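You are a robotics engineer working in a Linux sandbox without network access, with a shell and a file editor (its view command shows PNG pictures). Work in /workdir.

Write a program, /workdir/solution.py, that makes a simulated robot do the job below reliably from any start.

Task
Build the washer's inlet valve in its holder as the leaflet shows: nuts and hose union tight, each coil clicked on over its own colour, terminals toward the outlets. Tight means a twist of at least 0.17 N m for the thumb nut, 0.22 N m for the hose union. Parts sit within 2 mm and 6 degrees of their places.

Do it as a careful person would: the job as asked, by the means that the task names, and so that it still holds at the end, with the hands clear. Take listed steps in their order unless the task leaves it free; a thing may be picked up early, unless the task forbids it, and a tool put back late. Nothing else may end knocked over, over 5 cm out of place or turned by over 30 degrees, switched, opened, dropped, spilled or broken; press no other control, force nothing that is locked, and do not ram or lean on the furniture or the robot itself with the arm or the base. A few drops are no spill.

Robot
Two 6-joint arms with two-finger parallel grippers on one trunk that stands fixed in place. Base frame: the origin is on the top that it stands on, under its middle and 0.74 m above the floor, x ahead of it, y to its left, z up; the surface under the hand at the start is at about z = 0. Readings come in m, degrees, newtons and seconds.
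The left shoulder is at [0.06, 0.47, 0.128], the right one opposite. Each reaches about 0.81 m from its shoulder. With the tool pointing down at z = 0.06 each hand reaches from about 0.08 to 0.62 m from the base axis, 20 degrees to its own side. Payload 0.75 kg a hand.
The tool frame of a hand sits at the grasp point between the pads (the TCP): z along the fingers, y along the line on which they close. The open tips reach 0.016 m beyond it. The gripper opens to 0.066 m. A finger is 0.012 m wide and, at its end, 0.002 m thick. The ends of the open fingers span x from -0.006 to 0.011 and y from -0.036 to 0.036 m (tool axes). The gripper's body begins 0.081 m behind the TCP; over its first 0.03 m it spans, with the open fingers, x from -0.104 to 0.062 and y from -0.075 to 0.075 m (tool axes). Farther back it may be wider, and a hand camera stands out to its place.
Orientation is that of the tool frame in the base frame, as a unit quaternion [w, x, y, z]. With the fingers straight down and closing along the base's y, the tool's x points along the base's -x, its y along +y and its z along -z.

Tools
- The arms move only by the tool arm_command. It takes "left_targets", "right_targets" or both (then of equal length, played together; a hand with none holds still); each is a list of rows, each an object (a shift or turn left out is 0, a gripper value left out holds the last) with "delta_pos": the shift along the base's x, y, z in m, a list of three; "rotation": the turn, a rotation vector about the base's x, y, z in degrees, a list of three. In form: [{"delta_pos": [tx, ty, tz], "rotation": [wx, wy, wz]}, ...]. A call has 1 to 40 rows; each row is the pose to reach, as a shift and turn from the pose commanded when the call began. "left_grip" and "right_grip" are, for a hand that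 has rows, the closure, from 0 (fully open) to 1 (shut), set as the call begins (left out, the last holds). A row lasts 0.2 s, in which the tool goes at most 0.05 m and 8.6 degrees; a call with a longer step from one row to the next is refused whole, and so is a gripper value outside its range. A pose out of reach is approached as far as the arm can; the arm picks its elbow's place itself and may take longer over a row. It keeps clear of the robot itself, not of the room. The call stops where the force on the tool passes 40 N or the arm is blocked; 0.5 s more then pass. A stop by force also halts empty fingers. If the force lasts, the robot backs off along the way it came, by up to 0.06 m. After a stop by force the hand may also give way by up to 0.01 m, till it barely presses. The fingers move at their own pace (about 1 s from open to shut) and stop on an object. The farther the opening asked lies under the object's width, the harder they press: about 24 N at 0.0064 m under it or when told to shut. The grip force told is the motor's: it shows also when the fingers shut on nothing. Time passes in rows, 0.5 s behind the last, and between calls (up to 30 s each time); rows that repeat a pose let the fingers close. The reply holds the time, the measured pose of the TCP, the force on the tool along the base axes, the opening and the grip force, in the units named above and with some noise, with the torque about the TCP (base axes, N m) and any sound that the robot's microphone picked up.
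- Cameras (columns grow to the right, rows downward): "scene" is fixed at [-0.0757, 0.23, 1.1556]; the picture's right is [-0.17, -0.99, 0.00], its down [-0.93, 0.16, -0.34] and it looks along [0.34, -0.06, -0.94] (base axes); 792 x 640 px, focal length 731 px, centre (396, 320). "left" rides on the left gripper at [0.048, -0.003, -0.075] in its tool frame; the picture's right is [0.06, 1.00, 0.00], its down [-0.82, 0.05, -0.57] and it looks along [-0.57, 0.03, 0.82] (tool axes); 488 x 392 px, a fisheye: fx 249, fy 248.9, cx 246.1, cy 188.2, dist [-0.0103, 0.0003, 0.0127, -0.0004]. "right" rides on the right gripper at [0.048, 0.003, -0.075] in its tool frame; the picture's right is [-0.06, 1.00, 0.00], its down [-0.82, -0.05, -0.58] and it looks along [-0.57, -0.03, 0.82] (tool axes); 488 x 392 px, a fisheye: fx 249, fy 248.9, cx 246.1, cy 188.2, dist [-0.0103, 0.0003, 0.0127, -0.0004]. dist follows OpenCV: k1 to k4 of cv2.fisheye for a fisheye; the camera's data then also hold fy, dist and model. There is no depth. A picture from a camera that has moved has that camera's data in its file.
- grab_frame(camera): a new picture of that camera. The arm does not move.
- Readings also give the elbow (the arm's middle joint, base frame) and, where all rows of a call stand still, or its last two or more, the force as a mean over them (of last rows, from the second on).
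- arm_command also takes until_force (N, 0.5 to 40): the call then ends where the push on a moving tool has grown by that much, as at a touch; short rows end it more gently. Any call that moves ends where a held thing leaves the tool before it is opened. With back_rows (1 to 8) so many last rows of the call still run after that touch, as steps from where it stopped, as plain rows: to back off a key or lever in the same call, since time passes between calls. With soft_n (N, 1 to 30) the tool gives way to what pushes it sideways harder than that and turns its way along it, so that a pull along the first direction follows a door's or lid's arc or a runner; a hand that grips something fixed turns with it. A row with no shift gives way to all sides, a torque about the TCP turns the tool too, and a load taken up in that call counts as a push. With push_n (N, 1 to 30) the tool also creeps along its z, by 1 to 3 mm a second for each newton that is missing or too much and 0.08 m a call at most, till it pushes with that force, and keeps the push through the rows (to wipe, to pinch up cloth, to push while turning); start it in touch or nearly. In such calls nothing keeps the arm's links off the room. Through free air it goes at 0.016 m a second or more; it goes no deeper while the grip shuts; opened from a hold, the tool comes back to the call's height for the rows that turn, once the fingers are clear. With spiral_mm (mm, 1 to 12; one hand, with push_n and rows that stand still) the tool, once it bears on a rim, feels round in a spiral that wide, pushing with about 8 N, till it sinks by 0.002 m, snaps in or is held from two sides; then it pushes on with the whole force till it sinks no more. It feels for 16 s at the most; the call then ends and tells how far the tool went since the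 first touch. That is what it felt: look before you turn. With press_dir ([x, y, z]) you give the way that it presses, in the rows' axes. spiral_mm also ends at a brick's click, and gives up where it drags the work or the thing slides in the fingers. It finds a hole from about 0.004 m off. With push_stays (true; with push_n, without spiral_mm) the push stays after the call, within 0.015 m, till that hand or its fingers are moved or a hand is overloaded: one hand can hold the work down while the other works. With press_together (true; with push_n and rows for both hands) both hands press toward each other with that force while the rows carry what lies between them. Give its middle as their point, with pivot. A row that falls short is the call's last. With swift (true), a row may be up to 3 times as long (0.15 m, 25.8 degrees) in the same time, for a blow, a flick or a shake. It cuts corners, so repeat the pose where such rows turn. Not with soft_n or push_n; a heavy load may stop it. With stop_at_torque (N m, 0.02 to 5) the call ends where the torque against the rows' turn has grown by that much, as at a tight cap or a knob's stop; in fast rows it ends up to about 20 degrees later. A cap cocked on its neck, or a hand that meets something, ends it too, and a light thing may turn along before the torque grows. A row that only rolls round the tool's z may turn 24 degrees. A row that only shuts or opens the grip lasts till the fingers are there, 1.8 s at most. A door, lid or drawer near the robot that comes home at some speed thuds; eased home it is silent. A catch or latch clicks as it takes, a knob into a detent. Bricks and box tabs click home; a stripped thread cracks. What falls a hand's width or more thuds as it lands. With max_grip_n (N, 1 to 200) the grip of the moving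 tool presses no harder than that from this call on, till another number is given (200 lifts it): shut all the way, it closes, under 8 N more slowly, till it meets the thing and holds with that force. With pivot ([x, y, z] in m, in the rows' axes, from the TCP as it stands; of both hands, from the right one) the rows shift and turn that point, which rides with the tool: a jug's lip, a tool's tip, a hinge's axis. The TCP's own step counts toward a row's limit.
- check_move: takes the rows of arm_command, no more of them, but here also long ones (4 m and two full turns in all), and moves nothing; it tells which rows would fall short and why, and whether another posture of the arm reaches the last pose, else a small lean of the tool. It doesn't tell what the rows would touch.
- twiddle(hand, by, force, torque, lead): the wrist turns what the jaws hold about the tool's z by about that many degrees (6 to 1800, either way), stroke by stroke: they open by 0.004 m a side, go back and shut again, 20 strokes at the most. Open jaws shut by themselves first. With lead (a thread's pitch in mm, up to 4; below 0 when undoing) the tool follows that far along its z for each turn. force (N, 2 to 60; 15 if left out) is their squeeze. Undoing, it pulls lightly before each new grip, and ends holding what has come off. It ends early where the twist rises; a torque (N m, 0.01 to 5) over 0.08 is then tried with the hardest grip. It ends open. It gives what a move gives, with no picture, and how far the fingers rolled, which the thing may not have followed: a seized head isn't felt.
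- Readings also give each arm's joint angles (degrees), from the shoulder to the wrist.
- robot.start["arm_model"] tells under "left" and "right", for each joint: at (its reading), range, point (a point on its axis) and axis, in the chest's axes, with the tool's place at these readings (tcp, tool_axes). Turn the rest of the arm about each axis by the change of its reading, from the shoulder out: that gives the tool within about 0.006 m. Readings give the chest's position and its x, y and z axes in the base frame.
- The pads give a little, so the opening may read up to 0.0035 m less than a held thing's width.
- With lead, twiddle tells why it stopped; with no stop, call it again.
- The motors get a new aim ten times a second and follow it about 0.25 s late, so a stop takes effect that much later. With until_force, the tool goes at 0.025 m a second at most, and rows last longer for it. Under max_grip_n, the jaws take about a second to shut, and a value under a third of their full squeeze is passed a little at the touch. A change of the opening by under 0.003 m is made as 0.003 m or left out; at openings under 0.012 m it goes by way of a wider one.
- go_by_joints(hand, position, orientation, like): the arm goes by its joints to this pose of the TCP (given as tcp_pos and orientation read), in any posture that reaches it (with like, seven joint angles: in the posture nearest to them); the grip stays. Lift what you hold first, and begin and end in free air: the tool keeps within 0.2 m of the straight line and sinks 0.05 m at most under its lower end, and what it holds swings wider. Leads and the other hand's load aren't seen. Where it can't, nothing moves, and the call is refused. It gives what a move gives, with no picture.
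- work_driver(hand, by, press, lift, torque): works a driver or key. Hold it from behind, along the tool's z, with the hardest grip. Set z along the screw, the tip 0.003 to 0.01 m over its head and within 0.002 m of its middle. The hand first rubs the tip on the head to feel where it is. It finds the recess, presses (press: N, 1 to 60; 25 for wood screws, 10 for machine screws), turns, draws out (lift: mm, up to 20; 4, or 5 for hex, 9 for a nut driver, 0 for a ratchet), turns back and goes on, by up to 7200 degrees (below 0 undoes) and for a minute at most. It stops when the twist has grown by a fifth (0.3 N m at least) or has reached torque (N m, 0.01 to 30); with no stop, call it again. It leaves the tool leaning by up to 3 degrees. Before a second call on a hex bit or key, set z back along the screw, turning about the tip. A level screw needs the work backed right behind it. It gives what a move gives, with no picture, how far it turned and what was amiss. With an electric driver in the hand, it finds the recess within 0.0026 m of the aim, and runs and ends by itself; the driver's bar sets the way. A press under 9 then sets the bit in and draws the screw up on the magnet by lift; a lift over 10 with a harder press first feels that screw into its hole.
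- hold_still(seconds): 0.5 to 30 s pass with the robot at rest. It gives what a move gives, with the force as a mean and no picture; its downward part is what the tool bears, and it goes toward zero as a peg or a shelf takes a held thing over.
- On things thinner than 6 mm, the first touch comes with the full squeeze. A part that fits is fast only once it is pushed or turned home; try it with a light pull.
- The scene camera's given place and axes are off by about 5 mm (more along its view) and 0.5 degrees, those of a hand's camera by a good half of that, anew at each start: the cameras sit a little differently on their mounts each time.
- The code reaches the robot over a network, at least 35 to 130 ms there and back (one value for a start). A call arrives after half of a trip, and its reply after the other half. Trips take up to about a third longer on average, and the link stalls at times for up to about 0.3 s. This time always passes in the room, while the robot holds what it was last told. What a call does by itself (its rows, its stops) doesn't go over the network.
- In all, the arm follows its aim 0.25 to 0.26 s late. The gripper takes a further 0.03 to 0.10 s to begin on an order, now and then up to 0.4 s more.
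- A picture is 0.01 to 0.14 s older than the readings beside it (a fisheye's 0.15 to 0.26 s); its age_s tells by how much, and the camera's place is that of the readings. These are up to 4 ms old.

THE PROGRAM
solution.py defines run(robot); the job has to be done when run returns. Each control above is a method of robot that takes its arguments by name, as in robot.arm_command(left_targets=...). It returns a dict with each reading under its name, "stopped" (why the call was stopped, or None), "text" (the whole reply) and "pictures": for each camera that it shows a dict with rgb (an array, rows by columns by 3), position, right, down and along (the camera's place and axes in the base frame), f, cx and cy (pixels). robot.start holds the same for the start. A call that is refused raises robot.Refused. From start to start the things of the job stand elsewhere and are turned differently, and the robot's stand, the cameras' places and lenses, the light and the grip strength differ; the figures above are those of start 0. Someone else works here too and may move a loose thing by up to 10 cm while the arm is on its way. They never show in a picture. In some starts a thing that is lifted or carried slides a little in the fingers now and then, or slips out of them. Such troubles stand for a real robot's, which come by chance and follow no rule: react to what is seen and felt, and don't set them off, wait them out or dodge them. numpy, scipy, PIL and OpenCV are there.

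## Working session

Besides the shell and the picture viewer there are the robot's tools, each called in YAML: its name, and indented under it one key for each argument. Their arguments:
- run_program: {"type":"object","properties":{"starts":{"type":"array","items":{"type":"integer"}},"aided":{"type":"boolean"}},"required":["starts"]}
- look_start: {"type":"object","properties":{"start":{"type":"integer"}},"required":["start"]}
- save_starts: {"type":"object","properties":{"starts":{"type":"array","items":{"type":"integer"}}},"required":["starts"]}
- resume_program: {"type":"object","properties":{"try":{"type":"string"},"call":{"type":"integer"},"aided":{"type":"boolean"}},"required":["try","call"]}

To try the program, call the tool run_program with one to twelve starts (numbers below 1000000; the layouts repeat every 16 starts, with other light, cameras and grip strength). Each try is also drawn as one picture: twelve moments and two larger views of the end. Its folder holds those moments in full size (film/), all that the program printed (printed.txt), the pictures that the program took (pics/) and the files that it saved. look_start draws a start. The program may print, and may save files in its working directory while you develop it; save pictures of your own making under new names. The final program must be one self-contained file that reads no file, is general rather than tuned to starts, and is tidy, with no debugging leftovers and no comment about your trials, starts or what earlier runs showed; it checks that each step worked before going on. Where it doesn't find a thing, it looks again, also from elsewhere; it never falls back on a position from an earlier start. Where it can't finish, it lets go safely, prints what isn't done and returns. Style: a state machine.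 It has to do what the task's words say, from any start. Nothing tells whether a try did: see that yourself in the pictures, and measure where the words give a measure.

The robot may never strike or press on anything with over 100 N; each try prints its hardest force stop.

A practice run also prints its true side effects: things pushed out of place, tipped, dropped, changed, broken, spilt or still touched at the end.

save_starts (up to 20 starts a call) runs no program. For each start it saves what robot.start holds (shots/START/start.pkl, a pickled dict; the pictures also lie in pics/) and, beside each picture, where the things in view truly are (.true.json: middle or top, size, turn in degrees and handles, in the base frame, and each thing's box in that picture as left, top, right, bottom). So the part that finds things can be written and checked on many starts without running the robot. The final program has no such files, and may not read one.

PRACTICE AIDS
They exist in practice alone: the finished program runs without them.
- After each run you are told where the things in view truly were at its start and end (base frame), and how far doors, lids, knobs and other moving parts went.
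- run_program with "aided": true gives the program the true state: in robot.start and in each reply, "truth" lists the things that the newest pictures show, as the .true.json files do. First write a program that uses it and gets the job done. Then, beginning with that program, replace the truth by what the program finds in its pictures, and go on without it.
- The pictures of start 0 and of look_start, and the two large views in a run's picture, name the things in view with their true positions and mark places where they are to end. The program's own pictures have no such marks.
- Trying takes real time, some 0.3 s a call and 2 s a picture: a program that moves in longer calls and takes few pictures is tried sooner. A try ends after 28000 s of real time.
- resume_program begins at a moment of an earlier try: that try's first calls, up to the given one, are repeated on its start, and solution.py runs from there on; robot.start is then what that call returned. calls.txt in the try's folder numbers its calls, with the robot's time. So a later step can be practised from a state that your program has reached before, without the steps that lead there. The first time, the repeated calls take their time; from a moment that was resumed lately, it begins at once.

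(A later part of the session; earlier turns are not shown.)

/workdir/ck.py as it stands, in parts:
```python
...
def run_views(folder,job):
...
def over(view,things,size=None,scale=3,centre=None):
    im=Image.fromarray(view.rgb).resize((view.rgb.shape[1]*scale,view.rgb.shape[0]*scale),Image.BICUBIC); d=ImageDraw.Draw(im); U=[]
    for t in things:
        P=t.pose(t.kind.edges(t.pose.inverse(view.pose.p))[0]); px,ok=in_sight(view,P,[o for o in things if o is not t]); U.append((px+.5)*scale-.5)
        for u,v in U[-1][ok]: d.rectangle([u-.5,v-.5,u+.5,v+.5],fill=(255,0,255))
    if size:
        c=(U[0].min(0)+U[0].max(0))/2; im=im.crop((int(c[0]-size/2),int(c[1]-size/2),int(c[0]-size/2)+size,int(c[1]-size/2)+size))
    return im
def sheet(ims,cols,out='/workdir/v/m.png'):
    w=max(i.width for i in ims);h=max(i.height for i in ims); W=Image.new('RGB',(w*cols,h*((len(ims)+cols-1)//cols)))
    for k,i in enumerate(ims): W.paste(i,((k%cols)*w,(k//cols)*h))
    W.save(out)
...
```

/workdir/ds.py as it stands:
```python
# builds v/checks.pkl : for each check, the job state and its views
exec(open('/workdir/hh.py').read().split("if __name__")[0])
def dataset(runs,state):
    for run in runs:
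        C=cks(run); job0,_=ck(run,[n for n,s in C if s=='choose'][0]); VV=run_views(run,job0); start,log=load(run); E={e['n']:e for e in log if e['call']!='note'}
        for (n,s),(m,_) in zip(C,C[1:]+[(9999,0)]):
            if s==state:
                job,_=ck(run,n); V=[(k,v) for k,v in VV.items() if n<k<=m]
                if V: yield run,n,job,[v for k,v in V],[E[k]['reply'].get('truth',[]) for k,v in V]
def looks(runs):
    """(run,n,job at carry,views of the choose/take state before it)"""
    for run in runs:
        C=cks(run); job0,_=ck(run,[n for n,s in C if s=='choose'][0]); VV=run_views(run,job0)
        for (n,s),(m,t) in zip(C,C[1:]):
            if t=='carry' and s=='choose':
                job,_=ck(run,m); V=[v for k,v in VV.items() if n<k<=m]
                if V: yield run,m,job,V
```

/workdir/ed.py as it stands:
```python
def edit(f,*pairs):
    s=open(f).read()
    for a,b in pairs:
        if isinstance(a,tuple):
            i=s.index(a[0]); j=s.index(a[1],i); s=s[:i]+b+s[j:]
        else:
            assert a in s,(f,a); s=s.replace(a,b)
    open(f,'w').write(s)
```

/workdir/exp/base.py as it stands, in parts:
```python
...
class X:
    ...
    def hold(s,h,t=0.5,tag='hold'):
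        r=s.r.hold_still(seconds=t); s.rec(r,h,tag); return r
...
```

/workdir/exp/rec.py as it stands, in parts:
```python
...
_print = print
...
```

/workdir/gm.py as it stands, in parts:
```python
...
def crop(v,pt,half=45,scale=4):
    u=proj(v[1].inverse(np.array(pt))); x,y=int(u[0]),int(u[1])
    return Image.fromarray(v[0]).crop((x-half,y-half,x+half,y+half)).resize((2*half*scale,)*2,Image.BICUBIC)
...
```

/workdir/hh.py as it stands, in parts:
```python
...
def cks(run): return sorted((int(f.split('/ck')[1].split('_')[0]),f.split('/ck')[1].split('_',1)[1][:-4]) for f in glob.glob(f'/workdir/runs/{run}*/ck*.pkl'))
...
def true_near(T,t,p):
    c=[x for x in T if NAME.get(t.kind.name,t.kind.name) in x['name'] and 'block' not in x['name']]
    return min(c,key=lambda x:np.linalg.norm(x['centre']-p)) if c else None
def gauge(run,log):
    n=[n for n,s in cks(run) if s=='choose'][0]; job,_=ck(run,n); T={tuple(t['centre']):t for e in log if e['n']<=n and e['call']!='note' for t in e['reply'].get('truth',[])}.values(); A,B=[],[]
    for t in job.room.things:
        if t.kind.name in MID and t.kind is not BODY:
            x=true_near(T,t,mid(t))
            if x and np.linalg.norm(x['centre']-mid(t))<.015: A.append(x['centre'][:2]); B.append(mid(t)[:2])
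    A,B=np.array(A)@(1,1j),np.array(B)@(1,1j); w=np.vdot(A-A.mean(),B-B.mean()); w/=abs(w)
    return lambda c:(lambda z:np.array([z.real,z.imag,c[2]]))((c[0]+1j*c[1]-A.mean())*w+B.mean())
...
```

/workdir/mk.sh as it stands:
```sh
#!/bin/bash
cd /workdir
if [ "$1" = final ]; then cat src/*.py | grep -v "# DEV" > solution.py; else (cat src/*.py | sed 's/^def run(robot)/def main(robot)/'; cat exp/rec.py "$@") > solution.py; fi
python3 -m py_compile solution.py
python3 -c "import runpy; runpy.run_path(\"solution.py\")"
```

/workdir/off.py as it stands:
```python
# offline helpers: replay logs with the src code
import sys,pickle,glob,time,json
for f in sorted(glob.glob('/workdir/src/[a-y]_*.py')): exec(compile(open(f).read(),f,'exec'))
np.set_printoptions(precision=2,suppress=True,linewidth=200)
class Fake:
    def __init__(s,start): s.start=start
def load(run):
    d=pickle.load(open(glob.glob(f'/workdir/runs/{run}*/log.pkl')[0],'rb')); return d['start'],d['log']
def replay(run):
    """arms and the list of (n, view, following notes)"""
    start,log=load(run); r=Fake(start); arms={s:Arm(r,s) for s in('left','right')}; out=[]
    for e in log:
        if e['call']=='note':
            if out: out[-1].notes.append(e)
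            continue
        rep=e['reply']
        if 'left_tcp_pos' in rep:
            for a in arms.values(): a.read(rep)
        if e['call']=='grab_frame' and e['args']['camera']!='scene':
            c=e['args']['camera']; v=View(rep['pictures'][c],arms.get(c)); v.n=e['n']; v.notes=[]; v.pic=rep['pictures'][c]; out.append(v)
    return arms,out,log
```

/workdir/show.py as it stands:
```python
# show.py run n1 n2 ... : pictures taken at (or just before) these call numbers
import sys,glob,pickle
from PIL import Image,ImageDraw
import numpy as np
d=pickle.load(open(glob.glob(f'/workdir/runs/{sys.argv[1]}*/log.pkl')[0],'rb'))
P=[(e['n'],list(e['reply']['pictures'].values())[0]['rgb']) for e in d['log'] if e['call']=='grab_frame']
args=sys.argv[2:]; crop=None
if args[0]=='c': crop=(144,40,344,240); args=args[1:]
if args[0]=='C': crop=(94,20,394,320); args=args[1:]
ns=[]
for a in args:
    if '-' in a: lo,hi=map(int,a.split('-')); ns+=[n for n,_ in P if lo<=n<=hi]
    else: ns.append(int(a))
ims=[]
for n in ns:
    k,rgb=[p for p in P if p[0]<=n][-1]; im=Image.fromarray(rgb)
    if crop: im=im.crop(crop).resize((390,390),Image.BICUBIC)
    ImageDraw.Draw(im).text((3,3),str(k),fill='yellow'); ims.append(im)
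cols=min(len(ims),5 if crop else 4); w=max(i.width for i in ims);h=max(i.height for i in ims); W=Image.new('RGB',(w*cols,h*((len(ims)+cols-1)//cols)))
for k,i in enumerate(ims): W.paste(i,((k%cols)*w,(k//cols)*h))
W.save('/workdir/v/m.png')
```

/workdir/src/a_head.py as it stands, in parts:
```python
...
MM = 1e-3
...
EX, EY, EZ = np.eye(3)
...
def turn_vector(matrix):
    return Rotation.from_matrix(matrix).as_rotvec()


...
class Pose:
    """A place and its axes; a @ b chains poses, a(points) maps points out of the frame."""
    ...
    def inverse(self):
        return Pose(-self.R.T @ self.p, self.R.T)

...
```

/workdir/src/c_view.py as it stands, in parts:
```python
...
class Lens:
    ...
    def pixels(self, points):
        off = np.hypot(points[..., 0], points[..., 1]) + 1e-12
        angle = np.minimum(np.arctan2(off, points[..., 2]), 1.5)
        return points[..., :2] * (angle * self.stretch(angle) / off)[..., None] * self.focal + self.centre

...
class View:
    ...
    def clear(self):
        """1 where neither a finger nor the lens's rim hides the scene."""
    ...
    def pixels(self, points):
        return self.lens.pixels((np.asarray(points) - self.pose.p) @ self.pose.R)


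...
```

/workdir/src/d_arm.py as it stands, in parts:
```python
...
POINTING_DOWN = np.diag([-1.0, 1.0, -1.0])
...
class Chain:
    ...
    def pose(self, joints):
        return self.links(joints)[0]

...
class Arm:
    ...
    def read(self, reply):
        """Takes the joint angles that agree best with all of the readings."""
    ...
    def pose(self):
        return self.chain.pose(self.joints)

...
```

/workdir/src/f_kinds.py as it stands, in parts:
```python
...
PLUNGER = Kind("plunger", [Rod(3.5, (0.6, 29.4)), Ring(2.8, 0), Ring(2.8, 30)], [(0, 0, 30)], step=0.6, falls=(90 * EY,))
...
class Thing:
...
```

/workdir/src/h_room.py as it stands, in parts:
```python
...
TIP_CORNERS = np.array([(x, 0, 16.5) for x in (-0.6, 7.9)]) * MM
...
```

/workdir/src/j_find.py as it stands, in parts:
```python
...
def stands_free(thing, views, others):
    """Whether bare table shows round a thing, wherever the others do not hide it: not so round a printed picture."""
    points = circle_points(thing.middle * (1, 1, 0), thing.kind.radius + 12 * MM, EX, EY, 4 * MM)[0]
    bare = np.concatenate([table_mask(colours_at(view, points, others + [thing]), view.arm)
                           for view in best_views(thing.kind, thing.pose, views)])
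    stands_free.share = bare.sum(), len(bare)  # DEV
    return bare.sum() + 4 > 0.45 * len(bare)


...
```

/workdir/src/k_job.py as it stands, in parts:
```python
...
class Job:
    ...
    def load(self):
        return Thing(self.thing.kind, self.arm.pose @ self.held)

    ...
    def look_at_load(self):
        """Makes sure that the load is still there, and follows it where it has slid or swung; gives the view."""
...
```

```bash
cd /workdir && python3 - <<'E'
from ed import edit
edit('src/j_find.py',('thing.kind.radius + 12 * MM, EX','thing.kind.radius + 22 * MM, EX'),('    stands_free.share = bare.sum(), len(bare)  # DEV\n',''))
E
cat > t.py <<'E'
exec(open('/workdir/ds.py').read())
out=[]
def say(*a): out.append(' '.join(map(_fmt,a)))
import collections
R=collections.defaultdict(list)
for run,n,job,V,T in dataset(['032_start38','032_start39','032_start40','028_start34','030_start34'],'carry'):
    v=V[0]; a=job.arm; a.opening=v.opening; a.squeeze=5; a.joints=v.joints; a.view=lambda:v; out.clear()
    if not hasattr(job,'held_look') or job.held is None: continue
    try: job.look_at_load()
    except Trouble as e: _print(run,n,e); continue
    w=out[0].split(); R[job.thing.kind.name].append('%s/%s'%(w[2],w[3])+('!' if len(out)>1 else ''))
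    if len(out)>1: _print(run,n,job.thing.kind.name,out[0])
for k,v in R.items(): _print(k,' '.join(v))
E
time python3 t.py
```

```text
body 0.62/0.62 0.54/0.54 0.64/0.64 0.63/0.63
diaphragm 0.63/0.63 0.53/0.57 0.57/0.60 0.60/0.61 0.61/0.61 0.79/0.79 0.61/0.63 0.61/0.61 0.60/0.64 0.70/0.70 0.59/0.59 0.76/0.76
plunger 0.45/0.48 0.63/0.63 0.42/0.42 0.53/0.58 0.32/0.39 0.47/0.48 0.56/0.56 0.21/0.30 0.43/0.43 0.62/0.62 0.66/0.66 0.53/0.53 0.51/0.51
guide tube 0.56/0.56 0.55/0.55 0.11/0.16 0.12/0.22 0.12/0.21 0.13/0.17 0.13/0.18 0.14/0.20 0.15/0.17 0.14/0.18 0.63/0.63 0.60/0.60 0.61/0.61 0.59/0.59 0.64/0.64 0.47/0.47 0.36/0.36 0.0958/0.22 0.10/0.27 0.12/0.28 0.20/0.33 0.62/0.62 0.51/0.51 0.60/0.60 0.64/0.64 0.61/0.61 0.25/0.38
clamp plate 0.73/0.73 0.66/0.66 0.32/0.32 0.33/0.33
thumb nut 0.75/0.75 0.67/0.67 0.72/0.72 0.78/0.78 0.76/0.76 0.78/0.78 0.79/0.79
strainer 0.63/0.63 0.67/0.67
seal 0.65/0.65 0.57/0.57 0.67/0.67 0.66/0.66
hose union 0.54/0.54 0.57/0.57
coil 0.82/0.82 0.84/0.84 0.41/0.41
real	0m7.979s
user	0m7.480s
sys	0m0.635s
```

```bash
cd /workdir && echo "Job.PATIENCE = 8" > exp/x.py && ./mk.sh exp/x.py && rm -rf src_bak9 && cp -r src src_bak9 && df -h /workdir | tail -1 && du -sh runs
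```

```text
/dev/vda        252G  7.1G   75G   9% /
5.4G	runs
```

run_program:
  starts: [38,39,40,41]
  aided: true

```text
start 38: the program ran to its end; ended at 1223 s after 712 calls; force stops 0; side effects: none; picture: runs/033_start38/film.png
truly, at the start (base frame, m): valve body middle [0.367, 0.356, 0.024], turned -92.0 degrees; diaphragm middle [0.135, 0.209, 0.008], turned -64.0 degrees; plunger middle [0.208, -0.162, 0.02], turned -124.0 degrees; guide tube middle [0.139, 0.263, 0.021], turned -97.0 degrees; diaphragm middle [0.204, 0.275, 0.008], turned -65.0 degrees; plunger middle [0.186, -0.195, 0.02], turned -124.0 degrees; guide tube middle [0.267, 0.336, 0.021], turned -100.0 degrees; diaphragm middle [0.276, 0.253, 0.008], turned -74.0 degrees; plunger middle [0.163, -0.228, 0.02], turned -124.0 degrees; guide tube middle [0.251, 0.387, 0.021], turned -93.0 degrees; clamp plate middle [0.528, -0.113, 0.016], turned -52.0 degrees; inlet strainer middle [0.239, 0.474, 0.014], turned -55.0 degrees; seal ring middle [0.136, -0.267, 0.025], turned -124.0 degrees; red coil middle [0.273, -0.24, 0.013], turned -86.0 degrees; yellow coil middle [0.226, -0.083, 0.013], turned -68.0 degrees; green coil middle [0.304, -0.142, 0.013], turned -81.0 degrees
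truly, at the end (base frame, m): valve body middle [0.259, 0.08, 0.036], turned -90.0 degrees; guide tube middle [0.241, 0.12, 0.052], turned -127.0 degrees; guide tube middle [0.24, 0.081, 0.052], turned -138.0 degrees; guide tube middle [0.24, 0.04, 0.052], turned -138.0 degrees; clamp plate middle [0.57, -0.088, 0.002], turned -53.0 degrees; inlet strainer middle [0.239, 0.474, 0.014], turned -55.0 degrees; seal ring middle [0.136, -0.268, 0.025], turned -125.0 degrees; red coil middle [0.273, -0.24, 0.013], turned -86.0 degrees; yellow coil middle [0.226, -0.083, 0.013], turned -68.0 degrees; green coil middle [0.304, -0.142, 0.013], turned -81.0 degrees; thumb nut middle [0.385, -0.049, 0.008], turned -77.0 degrees; thumb nut middle [0.425, -0.124, 0.008], turned -113.0 degrees; hose union middle [0.359, -0.249, 0.021], turned -124.0 degrees; plunger block middle [0.171, -0.217, 0.013], turned -125.0 degrees; leaflet middle [0.584, 0.404, 0.133], turned -84.0 degrees; plate rest middle [0.532, -0.111, 0.007], turned -52.0 degrees
453 clamp plate: the fingers did not get it
480 clamp plate: the fingers did not get it
495 clamp plate: no hand can bring it from where it is
602 clamp plate: no hand can bring it from where it is
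711 clamp plate: no hand can bring it from where it is
711 Not done: clamp plate, left thumb nut, right thumb nut, strainer, seal, hose union, middle coil, left coil, right coil

start 39: the program ran to its end; ended at 1783 s after 1077 calls; force stops 0; side effects: none; picture: runs/033_start39/film.png
truly, at the start (base frame, m): valve body middle [0.385, 0.274, 0.024], turned -76.0 degrees; diaphragm middle [0.141, 0.224, 0.008], turned -120.0 degrees; plunger middle [0.138, -0.057, 0.02], turned -76.0 degrees; guide tube middle [0.251, 0.264, 0.021], turned -93.0 degrees; diaphragm middle [0.105, 0.293, 0.008], turned -123.0 degrees; plunger middle [0.148, -0.096, 0.02], turned -76.0 degrees; guide tube middle [0.259, 0.332, 0.021], turned -80.0 degrees; diaphragm middle [0.187, 0.38, 0.008], turned -70.0 degrees; plunger middle [0.157, -0.134, 0.02], turned -76.0 degrees; guide tube middle [0.253, 0.412, 0.021], turned -85.0 degrees; clamp plate middle [0.49, -0.183, 0.016], turned -88.0 degrees; inlet strainer middle [0.115, 0.352, 0.014], turned -91.0 degrees; seal ring middle [0.168, -0.18, 0.025], turned -76.0 degrees; red coil middle [0.253, -0.237, 0.013], turned -100.0 degrees; yellow coil middle [0.301, -0.116, 0.013], turned -106.0 degrees; green coil middle [0.27, -0.18, 0.013], turned -93.0 degrees
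truly, at the end (base frame, m): valve body middle [0.26, 0.08, 0.036], turned -90.0 degrees; guide tube middle [0.241, 0.12, 0.052], turned -103.0 degrees; guide tube middle [0.24, 0.08, 0.052], turned -111.0 degrees; guide tube middle [0.241, 0.041, 0.052], turned -130.0 degrees; clamp plate middle [0.24, 0.08, 0.042], turned -90.0 degrees; red coil middle [0.237, 0.12, 0.057], turned -90.0 degrees; yellow coil middle [0.237, 0.08, 0.057], turned -89.0 degrees; green coil middle [0.237, 0.04, 0.057], turned -89.0 degrees; thumb nut middle [0.241, 0.16, 0.052], turned -136.0 degrees; thumb nut middle [0.241, 0.0, 0.052], turned -105.0 degrees; hose union middle [0.303, 0.08, 0.071], turned -85.0 degrees; plate rest middle [0.49, -0.183, 0.007], turned -88.0 degrees; leaflet middle [0.595, 0.401, 0.133], turned -93.0 degrees; plunger block middle [0.153, -0.119, 0.013], turned -76.0 degrees
1076 The valve is built.

start 40: the program ran to its end; ended at 1071 s after 595 calls; force stops 0; side effects: none; picture: runs/033_start40/film.png
truly, at the start (base frame, m): valve body middle [0.464, 0.284, 0.024], turned -94.0 degrees; diaphragm middle [0.175, 0.218, 0.008], turned -98.0 degrees; plunger middle [0.156, -0.075, 0.02], turned -73.0 degrees; guide tube middle [0.36, 0.235, 0.021], turned -75.0 degrees; diaphragm middle [0.236, 0.306, 0.008], turned -91.0 degrees; plunger middle [0.168, -0.113, 0.02], turned -73.0 degrees; guide tube middle [0.317, 0.323, 0.021], turned -77.0 degrees; diaphragm middle [0.191, 0.268, 0.008], turned -124.0 degrees; plunger middle [0.179, -0.151, 0.02], turned -73.0 degrees; guide tube middle [0.359, 0.387, 0.021], turned -102.0 degrees; clamp plate middle [0.534, -0.076, 0.016], turned -76.0 degrees; inlet strainer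 middle [0.189, 0.445, 0.014], turned -104.0 degrees; seal ring middle [0.193, -0.196, 0.025], turned -73.0 degrees; red coil middle [0.261, -0.111, 0.013], turned -86.0 degrees; yellow coil middle [0.327, -0.082, 0.013], turned -65.0 degrees; green coil middle [0.353, -0.144, 0.013], turned -115.0 degrees
truly, at the end (base frame, m): valve body middle [0.309, 0.08, 0.036], turned -90.0 degrees; diaphragm middle [0.29, 0.12, 0.035], turned -81.0 degrees; plunger middle [0.291, 0.12, 0.048], turned -15.0 degrees; guide tube middle [0.36, 0.235, 0.021], turned -75.0 degrees; diaphragm middle [0.289, 0.04, 0.035], turned -115.0 degrees; plunger middle [0.29, 0.081, 0.048], turned -45.0 degrees; guide tube middle [0.317, 0.323, 0.021], turned -77.0 degrees; diaphragm middle [0.29, 0.081, 0.035], turned -127.0 degrees; plunger middle [0.296, 0.038, 0.049], turned -137.0 degrees; guide tube middle [0.359, 0.387, 0.021], turned -102.0 degrees; clamp plate middle [0.534, -0.076, 0.016], turned -76.0 degrees; inlet strainer middle [0.189, 0.445, 0.014], turned -104.0 degrees; seal ring middle [0.192, -0.196, 0.025], turned -73.0 degrees; red coil middle [0.261, -0.111, 0.013], turned -86.0 degrees; yellow coil middle [0.327, -0.082, 0.013], turned -65.0 degrees; thumb nut middle [0.417, -0.06, 0.008], turned -111.0 degrees
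365 right plunger: it is not in its seat
379 right plunger: no hand can bring it from where it is
486 right plunger: no hand can bring it from where it is
594 right plunger: not found
594 Not done: right plunger, left guide tube, middle guide tube, right guide tube, clamp plate, left thumb nut, right thumb nut, strainer, seal, hose union, middle coil, left coil, right coil

start 41: the program ran to its end; ended at 0 s after 0 calls; force stops 0; side effects: none; picture: runs/033_start41/film.png
truly, at the start (base frame, m): valve body middle [0.436, 0.335, 0.024], turned -92.0 degrees; diaphragm middle [0.268, 0.254, 0.008], turned -80.0 degrees; plunger middle [0.161, -0.014, 0.02], turned -99.0 degrees; guide tube middle [0.195, 0.199, 0.021], turned -100.0 degrees; diaphragm middle [0.194, 0.341, 0.008], turned -108.0 degrees; plunger middle [0.155, -0.054, 0.02], turned -99.0 degrees; guide tube middle [0.328, 0.301, 0.021], turned -88.0 degrees; diaphragm middle [0.24, 0.418, 0.008], turned -58.0 degrees; plunger middle [0.149, -0.093, 0.02], turned -99.0 degrees; guide tube middle [0.329, 0.381, 0.021], turned -100.0 degrees; clamp plate middle [0.52, -0.054, 0.016], turned -108.0 degrees; inlet strainer middle [0.215, 0.468, 0.014], turned -73.0 degrees; seal ring middle [0.141, -0.14, 0.025], turned -99.0 degrees; red coil middle [0.224, -0.179, 0.013], turned -63.0 degrees; yellow coil middle [0.342, -0.119, 0.013], turned -103.0 degrees; green coil middle [0.293, -0.193, 0.013], turned -110.0 degrees
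truly, at the end (base frame, m): valve body middle [0.436, 0.335, 0.024], turned -92.0 degrees; diaphragm middle [0.268, 0.254, 0.008], turned -80.0 degrees; plunger middle [0.161, -0.014, 0.02], turned -99.0 degrees; guide tube middle [0.195, 0.199, 0.021], turned -100.0 degrees; diaphragm middle [0.194, 0.341, 0.008], turned -108.0 degrees; plunger middle [0.155, -0.054, 0.02], turned -99.0 degrees; guide tube middle [0.328, 0.301, 0.021], turned -88.0 degrees; diaphragm middle [0.24, 0.418, 0.008], turned -58.0 degrees; plunger middle [0.149, -0.093, 0.02], turned -99.0 degrees; guide tube middle [0.329, 0.381, 0.021], turned -100.0 degrees; clamp plate middle [0.52, -0.054, 0.016], turned -108.0 degrees; inlet strainer middle [0.215, 0.468, 0.014], turned -73.0 degrees; seal ring middle [0.141, -0.14, 0.025], turned -99.0 degrees; red coil middle [0.224, -0.179, 0.013], turned -63.0 degrees; yellow coil middle [0.342, -0.119, 0.013], turned -103.0 degrees; green coil middle [0.293, -0.193, 0.013], turned -110.0 degrees
Traceback (most recent call last):
  File "solution.py", line 2009, in run
    else: main(rec)
          ~~~~^^^^^
  File "solution.py", line 1941, in main
    Job(robot).run()
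    ~~~~~~~~~~~~~~^^
  File "solution.py", line 1444, in run
    state = state()
  File "solution.py", line 1520, in begin
    self.use(self.arms[0])
    ~~~~~~~~^^^^^^^^^^^^^^
  File "solution.py", line 1465, in use
    self.park()
    ~~~~~~~~~^^
  File "solution.py", line 1473, in park
    self.travel(round_shoulder(self.arm, *PARK[self.arm.side]))
    ~~~~~~~~~~~^^^^^^^^^^^^^^^^^^^^^^^^^^^^^^^^^^^^^^^^^^^^^^^^
  File "solution.py", line 1492, in travel
    arm.move(*arm.way_up(arm.pose, height), *arm.way_up(goal, height)[::-1], goal, opening=opening)
    ~~~~~~~~^^^^^^^^^^^^^^^^^^^^^^^^^^^^^^^^^^^^^^^^^^^^^^^^^^^^^^^^^^^^^^^^^^^^^^^^^^^^^^^^^^^^^^^
  File "solution.py", line 541, in move
    if not self.send(aims + [aims[-1], self.resting(path[-1])], opening):
           ~~~~~~~~~^^^^^^^^^^^^^^^^^^^^^^^^^^^^^^^^^^^^^^^^^^^^^^^^^^^^
  File "solution.py", line 435, in send
    commanded = self.told.pose(self.aim)
  File "solution.py", line 328, in pose
    return self.links(joints)[0]
           ~~~~~~~~~~^^^^^^^^
  File "solution.py", line 320, in links
    for point, axis, angle in zip(self.points, self.axes, joints - self.start):
                                                          ~~~~~~~^~~~~~~~~~~~
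TypeError: unsupported operand type(s) for -: 'NoneType' and 'float'
```

```bash
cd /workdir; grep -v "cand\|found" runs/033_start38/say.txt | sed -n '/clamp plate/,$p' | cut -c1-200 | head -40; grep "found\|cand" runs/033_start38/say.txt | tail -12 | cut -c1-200
```

```text
441/731 == clamp plate right 4.29  r 0.59 0.58 lean 16.94 16.93 tilt 0.03528 0.13
445/743 look clamp plate [ 529.6 -117.3   14.6] y127.6 s0.81 [-0.2 -0.1 0.3 | 0.0 -0.0 0.0]
453/752 !! clamp plate: the fingers did not get it
468/782 == clamp plate right 5.01  r 0.61 0.58 lean 16.99 16.93 tilt 0.03592 0.13
471/789 look clamp plate [ 548.1 -103.8   14.5] y120.9 s0.69 [-1.6 0.8 0.5 | -0.0 -0.1 0.1]
480/799 !! clamp plate: the fingers did not get it
495/830 !! clamp plate: no hand can bring it from where it is
602/1014 !! clamp plate: no hand can bring it from where it is
668/1140 SWING [28.0, 53.0, 28.0, -6.0, 117.0, -26.0] [18.0, 1.0, 114.0, 23.0, 46.0, -44.0]
711/1218 !! clamp plate: no hand can bring it from where it is
711/1218 !! Not done: clamp plate, left thumb nut, right thumb nut, strainer, seal, hose union, middle coil, left coil, right coil
108/191    cand plunger [ 186.5 -197.5    4.9] y55.1 s0.63 0.30 [1.53 1.16 0.93]
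108/191    cand plunger [ 163.3 -230.3    4.9] y55.1 s0.61 0.30 [1.76 1.3  1.05]
108/191    cand plunger [ 209.3 -164.5    4.9] y55.1 s0.61 0.30 [1.51 1.14 0.91]
108/191 found plunger [ 186.5 -197.5    4.9] y55.1 s0.63 plunger [ 163.3 -230.3    4.9] y55.1 s0.61 plunger [ 209.3 -164.5    4.9] y55.1 s0.61
468/782    cand clamp plate [ 549.8 -104.6   14. ] y120.8 s0.78 0.61 [1.26 1.   0.82]
468/782    cand clamp plate [ 550.5 -103.1   12.2] y120.9 s0.73 0.56 [1.27 1.   0.82]
468/782    cand clamp plate [529.2 -70.1  14. ] y120.8 s0.53 0.41 [1.21 0.96 0.85]
468/782 found clamp plate [ 549.8 -104.6   14. ] y120.8 s0.78
495/830    cand clamp plate [572.1 -92.7   0.1] y126.8 s0.84 0.47 [1.27 1.01 0.83]
495/830    cand clamp plate [548.1 -60.5   0. ] y126.8 s0.60 0.36 [1.25 0.99 0.83]
495/830    cand clamp plate [ 596.2 -125.     0.1] y126.8 s0.61 0.33 [1.27 1.02 0.84]
495/830 found clamp plate [572.1 -92.7   0.1] y126.8 s0.84
```

```bash
cd /workdir && sed -n '/left plunger/,$p' runs/033_start40/say.txt | cut -c1-200 | head -70; python3 hh.py 033_start40; python3 hh.py 033_start38; python3 hh.py 033_start39
```

```text
238/431 == left plunger left 0.65  r 0.55 0.42 lean 0.05877 0.09266 tilt 0.05877 0.09266
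246/446 look plunger [157.  -76.5   4.9] y-118.5 s0.59 [0.0 -0.2 -0.1 | -0.0 -0.0 -0.0]
255/456 gripped 5 0.0056 28.20 0.42 False [-0.1 -0.3 0.0 | 0.0 -0.0 -0.0] [-0.1 0.0 -0.1 | 0.0 0.2 -0.0]
259/464 in hand 0.50 0.50 0.0056 [-0.2 0.0 0.1 | 0.0 -0.5 0.0] [-0.2 0.0 0.1 | 0.0 -0.5 0.0]
259/464 body 0.57 [-0.1 -0.5 0.0 | -0.0 -0.0 -0.1]
261/467 hover 1 [0.5 -0.6 14.0 | -0.3 -0.2 -0.0]
262/468 dip [0.0 0.8 7.2 | 0.5 0.2 -0.1] [-3.2, 4.5, -1.6]
266/475 down [1.1 -1.8 -3.3 | -0.0 -0.2 0.1] [-4.0, 5.5, 7.0]
276/485 covered [0.4300000071525574, 0.5699999928474426]
276/485 == middle plunger right 1.26  r 0.37 0.59 lean 15.05 15.01 tilt 0.06009 0.08895
285/504 look plunger [ 167.5 -112.3    4.9] y46.5 s0.50 [-0.8 2.3 -0.0 | 0.0 0.0 0.0]
290/509 gripped 1 0.0057 28.10 0.57 False [-0.5 -0.3 -0.0 | -0.0 0.0 0.0] [0.2 0.0 0.3 | 0.0 -0.2 -0.0]
294/516 in hand 0.54 0.54 0.0057 [-0.2 0.0 0.4 | 0.0 -0.1 -0.0] [-0.2 0.0 0.4 | 0.0 -0.1 -0.0]
294/516 body 0.62 [-0.5 0.2 0.0 | 0.0 -0.0 0.2]
302/526 hover 7 [-0.1 0.7 11.2 | 0.2 -0.1 0.1]
304/530 dip [-1.0 -1.0 2.4 | -0.6 0.3 0.1] [1.3, 2.1, 0.0]
305/531 down [-0.2 0.9 -1.3 | 0.2 -0.1 -0.0] [3.0, 5.7, 2.9]
315/541 covered [0.8999999761581421, 0.8999999761581421]
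315/541 == right plunger right 0.86  r 0.34 0.56 lean 0.05789 0.08823 tilt 0.05789 0.08823
323/557 look plunger [ 177.6 -153.     4.9] y61.5 s0.35 [-2.2 0.4 -0.0 | 0.0 0.0 0.0]
327/561 gripped 0 0.0056 27.70 0.13 False [-0.2 0.4 0.0 | 0.0 -0.0 -0.0] [-0.1 0.0 -0.0 | 0.0 0.2 -0.0]
331/568 in hand 0.19 0.57 0.0056 [3.9 0.1 -0.1 | 0.0 10.8 -0.0] [3.9 0.1 -0.1 | 0.0 10.8 -0.0]
331/568 SLID
331/568 body 0.66 [0.3 0.1 0.0 | 0.0 -0.0 0.1]
332/570 hover 0 [-0.2 -0.0 12.0 | -0.2 -0.3 -0.0]
334/574 dip [-0.7 -0.6 7.0 | -0.7 -0.0 -0.1] [2.8, 4.7, 2.2]
342/587 down [1.8 -1.0 0.9 | 0.1 0.1 -0.2] [-4.2, -11.0, -1.6]
352/597 covered [0.019999999552965164, 0.019999999552965164]
365/624 covered [0.009999999776482582, 0.009999999776482582, 1.0299999713897705, 0.009999999776482582]
365/624 !! right plunger: it is not in its seat
379/652    cand plunger [181.  -76.3  15.5] y-73.3 s0.48 0.49 [0.38 0.27 0.22]
379/652    cand plunger [ 198.7 -135.1   15.5] y-74.2 s0.48 0.49 [0.3  0.16 0.06]
379/652    cand plunger [313.   19.1  -0. ] y0.0 s0.43 0.39 [0.34 0.17 0.06]
379/652 found plunger [181.  -76.3  15.5] y-73.3 s0.48
379/652 !! right plunger: no hand can bring it from where it is
486/844 forgot plunger [180.3 -76.6  15.4] y-73.3 s0.33
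486/844    cand plunger [314.6 112.3  15.5] y-94.1 s0.46 0.46 [1. 1. 1.]
486/844 found plunger [314.6 112.3  15.5] y-94.1 s0.46
486/844 !! right plunger: no hand can bring it from where it is
495/870 SWING [28.0, 52.0, 31.0, -5.0, 115.0, -30.0] [18.0, 2.0, 114.0, 24.0, 45.0, -50.0]
594/1052 forgot plunger [315.  112.4  15.5] y-92.8 s0.31
594/1052 !! right plunger: not found
594/1052 !! Not done: right plunger, left guide tube, middle guide tube, right guide tube, clamp plate, left thumb nut, right thumb nut, strainer, seal, hose union, middle coil, left coil, right coil

120 body         l [ 0.4  0.5 -0.1] t0 [ 0.8  0.2 -0.2] t1 [ 0.3 -0.  -0. ] t0 
173 diaphragm    l [-0.  -0.9 -0. ] t0 [-0.5 -0.3 -0.2] t0 [ 0.1 -0.6 -0.3] t0 
198 diaphragm    l [-0.1 -0.6 -0.1] t1 [-0.2 -0.2 -0.3] t0 [ 0.9 -0.4 -0.8] t0 
222 diaphragm    l [ 0.8 -0.2 -0.1] t0 [ 0.9 -0.5  0. ] t0 [ 0.7 -0.6 -0.2] t0 
256 plunger      l [ 0.1 -0.2 -0.1] t1 [-0.1 -0.5  0.3] t1 [-0.4 -0.1  0.2] t0 
291 plunger      r [ 0.5 -0.6 -0.2] t0 [0.2 0.  0.1] t1 [ 0.3 -0.4  0.3] t1 
328 plunger      r [-1.2  0.5 -0.1] t1 [-1.2  0.4 -0. ] t1 [-1.8  0.2 -0.2] t0 

118 body         l [ 0.6 -0.4  0. ] t0 [0.7 0.4 0.4] t0 [ 0.2 -0.2  0.4] t0 
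158 diaphragm    l [ 0.2 -0.1 -0.1] t0 [ 0.2 -0.3  0. ] t0 [ 0.4 -0.   0.1] t0 
184 diaphragm    l [-0.9  0.1 -0.1] t0 [-0.8 -0.  -0.2] t0 [-0.6 -0.2 -0. ] t0 
210 diaphragm    l [ 0.6  0.3 -0.1] t1 [0.6 0.6 0.1] t1 [-0.1 -0.   0.1] t1 
242 plunger      r [ 0.1 -0.2 -0.1] t0 [ 0.3  0.4 -0.6] t0 [ 0.1 -0.1  0.7] t1 
293 plunger      r [-0.5  0.3  0.1] t0 [-0.3 -0.5 -0. ] t0 [-0.6 -0.5  0.7] t0 
331 plunger      r [ 0.4  0.4 -0.1] t0 [-0.3 -0.3 -0.4] t0 [0.4 0.3 0.4] t0 
365 guide tube   l [ 0.4 -0.3  0. ] t0 [-0.  -0.5 -0.2] t0 [0.1 0.1 0.1] t0 
394 guide tube   l [-0.6  0.1  0. ] t0 [-0.3 -0.1  0.2] t0 [-0.1 -0.6  0. ] t0 
422 guide tube   l [ 0.2 -0.3  0.1] t0 [-0.6  0.1  0. ] t0 [-0.6  0.2 -0.4] t0 

119 body         l [ 0.2 -0.5  0. ] t0 [ 0.7 -0.2 -0.5] t1 [ 0.7 -0.1 -0.2] t0 
159 diaphragm    l [ 0.3  0.3 -1. ] t2 [-0.2 -0.4 -0.8] t2 [-0.1 -0.4 -0.6] t2 
182 diaphragm    l [-0.2 -0.  -0.1] t0 [ 0.2 -0.2 -0.3] t0 [-0.5  0.4  0.2] t0 
208 diaphragm    l [ 0.6 -0.7  0.1] t0 [ 0.8  0.2 -0.5] t0 [-0.2  0.2 -0.2] t0 
245 plunger      l [-0.2 -0.  -0.1] t0 [-0.5 -0.1 -0.4] t0 [-0.4  0.1 -0.7] t0 
277 plunger      l [-1.3  0.4  0.3] t0 [-1.2 -0.2 -0.4] t0 [-1.1  0.1  0.1] t1 
314 plunger      r [ 1.   0.2 -0.1] t0 [ 0.6 -0.4 -0.3] t0 [ 0.5  0.  -0.5] t0 
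339 guide tube   l [ 0.3 -0.1  0.1] t0 [-0.4  0.   0.1] t0 [0.2 0.4 0. ] t0 
371 guide tube   l [ 0.1 -0.2  0.1] t0 [-0.4 -0.2  0.2] t0 [-0.5  0.2 -0.3] t0 
413 guide tube   l [ 0.4  0.2 -0.9] t1 [-0.2  0.  -0.3] t1 [-0.2  0.6 -0.6] t0 
445 clamp plate  r [ 0.3 -0.3  0.5] t0 [ 0.1 -0.3  0.3] t1 [ 0.2 -0.   0.6] t0 
472 thumb nut    r [ 0.2 -0.7  0. ] t0 [ 0.4 -0.6  0.5] t1 [ 1.2 -0.9  0.4] t0 
498 thumb nut    l [ 0.  -0.2 -0.1] t0 [ 0.2 -0.1 -0. ] t0 [0.3 0.4 0.4] t1 
591 thumb nut    r [-265.2 -151.6 -117.9] t0 [-266.6 -154.2 -105.7] t0 [ -86.1 -158.9  -56.1] t0 
615 thumb nut    r [-178.5   54.7  -43.7] t0 [-178.7   55.4  -30.1] t0 [-155.    42.7   30.6] t0 
744 strainer     l [ 0.3 -0.6  0.2] t0 [1.1 0.4 0.6] t0 [0.1 0.6 0.9] t0 
769 seal         r [-0.7 -0.6 -0.7] t0 [-1.2 -0.1 -0.6] t0 [-1.  -0.5 -0.8] t1 
791 seal         l [ 0.9 -0.  -0.6] t0 [-0.3  0.3  0.1] t1 [ 0.1 -0.4 -0.2] t0 
819 hose union   r - - - 
842 hose union   l - - - 
922 coil         r [-0.1 -0.9  0.2] t0 [-0.3  0.   0.4] t0 [ 0.2 -0.9 -0.2] t0 
950 coil         l [-0.  -0.1  0.2] t0 [ 0.3 -0.6  0.1] t0 [ 0.2 -0.1 -0.2] t0 
987 coil         r [-0.3 -0.9  0. ] t0 [ 0.2 -0.5  0.2] t0 [ 0.1 -0.8  0. ] t0 
1010 coil         l [-0.3 -0.8  0.1] t0 [ 0.3 -0.1  0.4] t1 [-0.2 -0.5 -0.2] t0 
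1046 coil         r [-0.2 -0.3 -0.1] t0 [ 0.3 -0.8 -0.1] t1 [ 0.2 -0.8 -0.5] t0 
```

View /workdir/runs/033_start39/film.png

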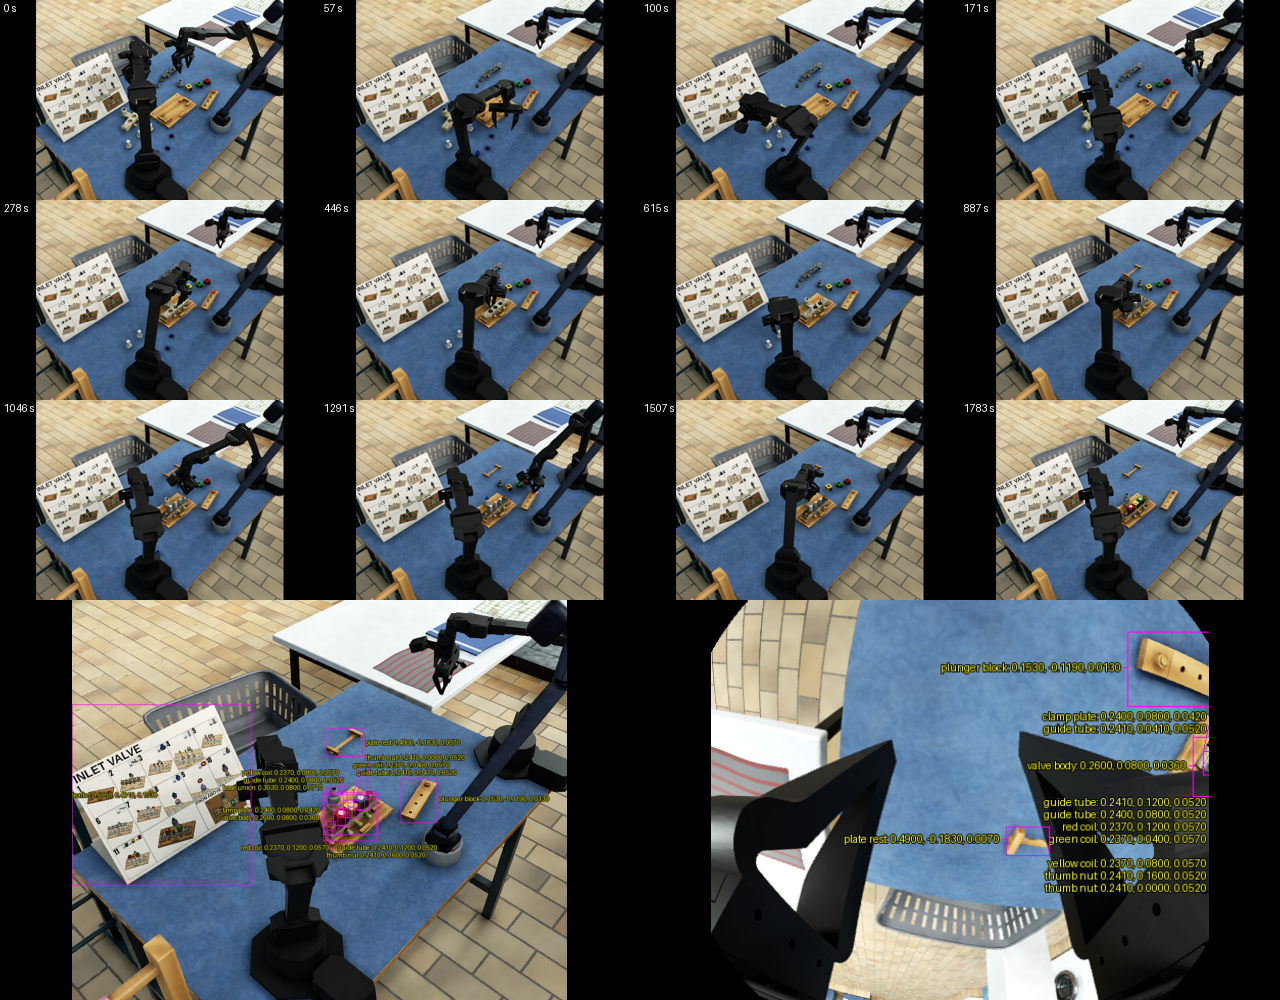

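```bash
cd /workdir && cat tr.py | head -20; cat > t.py <<'E'
exec(open('/workdir/ds.py').read())
run='033_start38'
start,log=load(run); job,_=ck(run,445); a=job.arm; G=gauge(run,log); P=job.thing.pose; tool=P@job.route.hold
_print('hold',job.route.hold.p*1000,np.degrees(turn_vector(job.route.hold.R@POINTING_DOWN)), 'tool in plate', P.inverse(tool(TIP_CORNERS))*1000)
for e in log:
    if 444<e['n']<=454 or 471<e['n']<=481:
        r=e['reply']
        if 'right_tcp_pos' in r:
            a.read(r); t=[x for x in r.get('truth',[]) if 'clamp' in x['name']]
            tips=[P.inverse(a.pose([3.7*MM,s*a.opening/2,16.5*MM]))*1000 for s in (-1,1)]
            _print(e['n'],e['call'][:4],tips[0].round(1),tips[1].round(1),a.opening,a.squeeze,a.force,r['stopped'],[(x['centre'],x.get('turn'),x.get('tilt')) for x in t])
E
python3 t.py; python3 show.py 033_start38 445 452 453 471 479 480
```

```text
# tr.py RUN name [n1 n2]: how the true poses of things of that name changed (aided runs)
from off import *
def truths(run):
    start,log=load(run)
    for e in log:
        if e['call']!='note' and e['reply'].get('truth'): yield e['n'],e['call'],e['reply']['truth']
if __name__=='__main__':
    run,name=sys.argv[1:3]; lo,hi=map(int,sys.argv[3:5]) if len(sys.argv)>3 else (0,9999); seen=set()
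    for n,call,T in truths(run):
        for t in T:
            if name in t['name']:
                key=tuple(np.round(np.array(t['centre'])*1000).astype(int).tolist())
                if key not in seen and lo<=n<=hi: print(n,key,end='; ')
                seen.add(key)
    print()
hold [-0.45  2.13 17.54] [ -7.95 -14.98  -1.05] tool in plate [[ 4.36 -0.17  1.91]
 [-3.85 -0.17 -0.29]]
446 arm_ [ -0.9 -18.5   0.9] [ 0.7 23.  -4.4] 0.0419 0.1 [-4.3, -1.9, -2.0] None [([0.528, -0.113, 0.016], None, 0)]
447 arm_ [ -1.4 -21.5   4.5] [ 0.1 19.9 -1.2] 0.0419 0.1 [4.7, 2.6, -1.7] None [([0.528, -0.113, 0.016], None, 0)]
448 arm_ [ -0.4 -20.9   4.6] [ 1.  20.6 -1.1] 0.0419 0.1 [-4.3, -2.9, -2.1] None [([0.528, -0.113, 0.016], None, 0)]
449 arm_ [ -0.4 -20.9   4.7] [ 1.  20.6 -1. ] 0.0419 0.0 [-3.6, -2.3, -1.6] None [([0.528, -0.113, 0.016], None, 0)]
450 arm_ [ -0.5 -21.2   4.1] [ 0.9 20.3 -1.6] 0.0419 0.1 [0.0, 0.2, -0.1] None [([0.528, -0.113, 0.016], None, 0)]
451 arm_ [ 1.2 -1.   4.2] [ 1.2 -1.   4.2] 0.0 18.5 [1.2, 1.6, 0.3] None [([0.548, -0.1, 0.016], None, 0)]
452 hold [ 1.2 -1.   4.1] [ 1.2 -1.   4.1] 0.0 18.4 [1.7, 1.2, 0.0] None [([0.548, -0.1, 0.016], None, 0)]
454 arm_ [ 1.2 -1.   4.1] [ 1.2 -1.   4.1] 0.0 18.3 [-1.9, -0.6, -0.8] None [([0.548, -0.1, 0.016], None, 0)]
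472 arm_ [ -1.5 -45.9   7.9] [ 4.7 -4.8  1.9] 0.042 0.1 [6.2, 3.8, -0.3] None [([0.548, -0.1, 0.016], None, 0)]
473 arm_ [ -3.8 -43.3   4.4] [ 2.6 -2.1 -1. ] 0.042 0.1 [7.5, 5.8, -0.6] None [([0.548, -0.1, 0.016], None, 0)]
474 arm_ [ -4.  -43.3   4.5] [ 2.5 -2.1 -0.9] 0.042 0.1 [-3.6, -1.9, -2.0] None [([0.548, -0.1, 0.016], None, 0)]
475 arm_ [ -3.9 -41.6  -1.5] [ 2.8 -0.4 -6.7] 0.042 0.1 [0.0, -0.3, -2.9] None [([0.548, -0.1, 0.016], None, 0)]
476 arm_ [ -4.2 -42.5   0.8] [ 2.6 -1.4 -4.5] 0.042 0.1 [7.7, 5.5, -1.5] None [([0.548, -0.1, 0.016], None, 0)]
477 arm_ [ -4.  -44.6   4.3] [ 2.8 -3.5 -1.3] 0.042 0.1 [7.7, 5.6, -1.8] None [([0.548, -0.1, 0.016], None, 0)]
478 arm_ [ -0.7 -23.7   2. ] [ -0.7 -23.7   2. ] 0.0 17.4 [6.7, 4.4, -0.9] None [([0.563, -0.091, 0.011], None, 16)]
479 hold [ -0.7 -23.6   2.2] [ -0.7 -23.6   2.2] 0.0 17.9 [6.4, 4.0, -1.3] None [([0.57, -0.088, 0.002], None, 0)]
481 arm_ [ -0.6 -22.9   2.4] [ -0.6 -22.9   2.4] 0.0 17.9 [1.0, 0.9, -1.4] None [([0.57, -0.088, 0.002], None, 0)]
```

View /workdir/v/m.png

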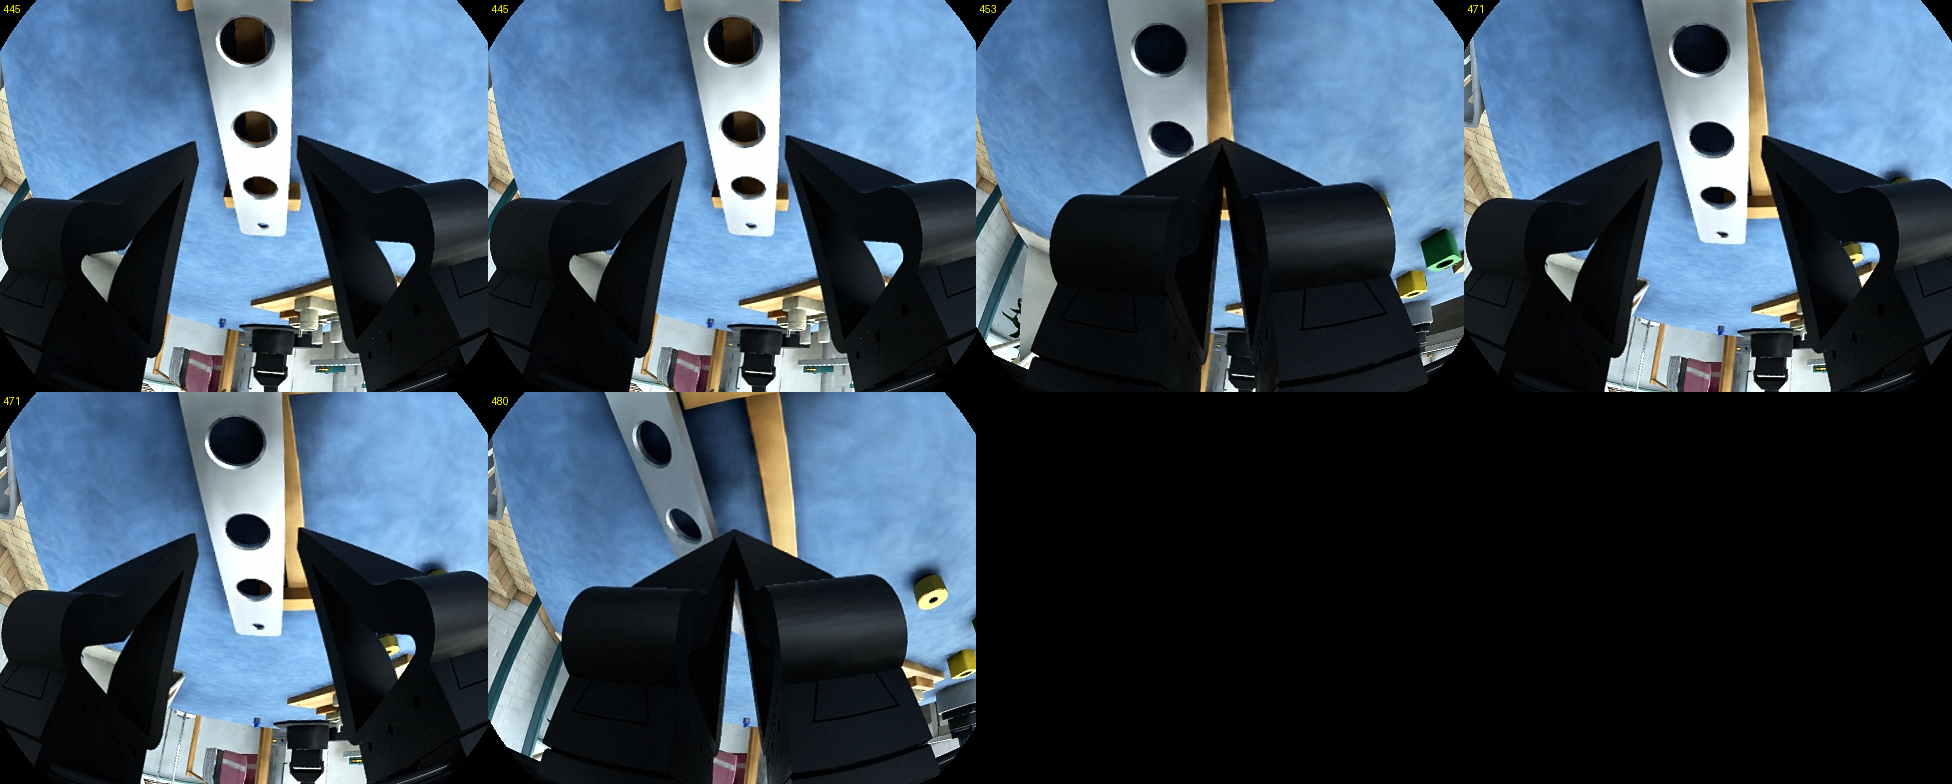

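```bash
cd /workdir && cat > t.py <<'E'
exec(open('/workdir/ds.py').read())
run='033_start40'
start,log=load(run); G=gauge(run,log); E={e['n']:e for e in log if e['call']!='note'}
job,_=ck(run,315); VV=run_views(run,job); ims=[]
_print([k for k in VV if 315<k<366], cks(run)[-22:])
j2,_=ck(run,323); t=j2.thing; _print('route start',j2.route.start.p,'look',t.pose.p)
for k in [k for k in VV if 315<k<=331]:
    v=VV[k]; x=true_near(E[k]['reply']['truth'],t,v.tool.p); c=G(x['centre']); _print(k,c,x.get('tilt'))
    T=Thing(PLUNGER,Pose(c-15*MM*EZ)); 
    ims.append(over(v,[T],400,5)); ims.append(over(v,[T],400,5).copy())
    im=Image.fromarray(v.rgb).resize((488*5,392*5),Image.BICUBIC); px=v.pixels(T.pose(PLUNGER.corners))*5; cc=(px.min(0)+px.max(0))/2; ims[-1]=im.crop((int(cc[0]-200),int(cc[1]-200),int(cc[0]+200),int(cc[1]+200)))
sheet(ims[::2]+ims[1::2],4)
E
python3 t.py
```

```text
[320, 323, 327, 331, 348, 352, 356, 359, 362, 365] [(246, 'take'), (256, 'carry'), (259, 'put_in'), (266, 'let_go'), (269, 'check'), (276, 'choose'), (285, 'take'), (291, 'carry'), (294, 'put_in'), (305, 'let_go'), (308, 'check'), (315, 'choose'), (323, 'take'), (328, 'carry'), (331, 'put_in'), (342, 'let_go'), (345, 'check'), (365, 'recover'), (367, 'search'), (379, 'choose'), (486, 'choose'), (594, 'choose')]
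route start [ 0.18 -0.15  0.  ] look [ 0.18 -0.15  0.  ]
320 [ 0.18 -0.15  0.02] 0
323 [ 0.18 -0.15  0.02] 0
327 [ 0.18 -0.15  0.02] 1
331 [0.29 0.04 0.07] 0
```

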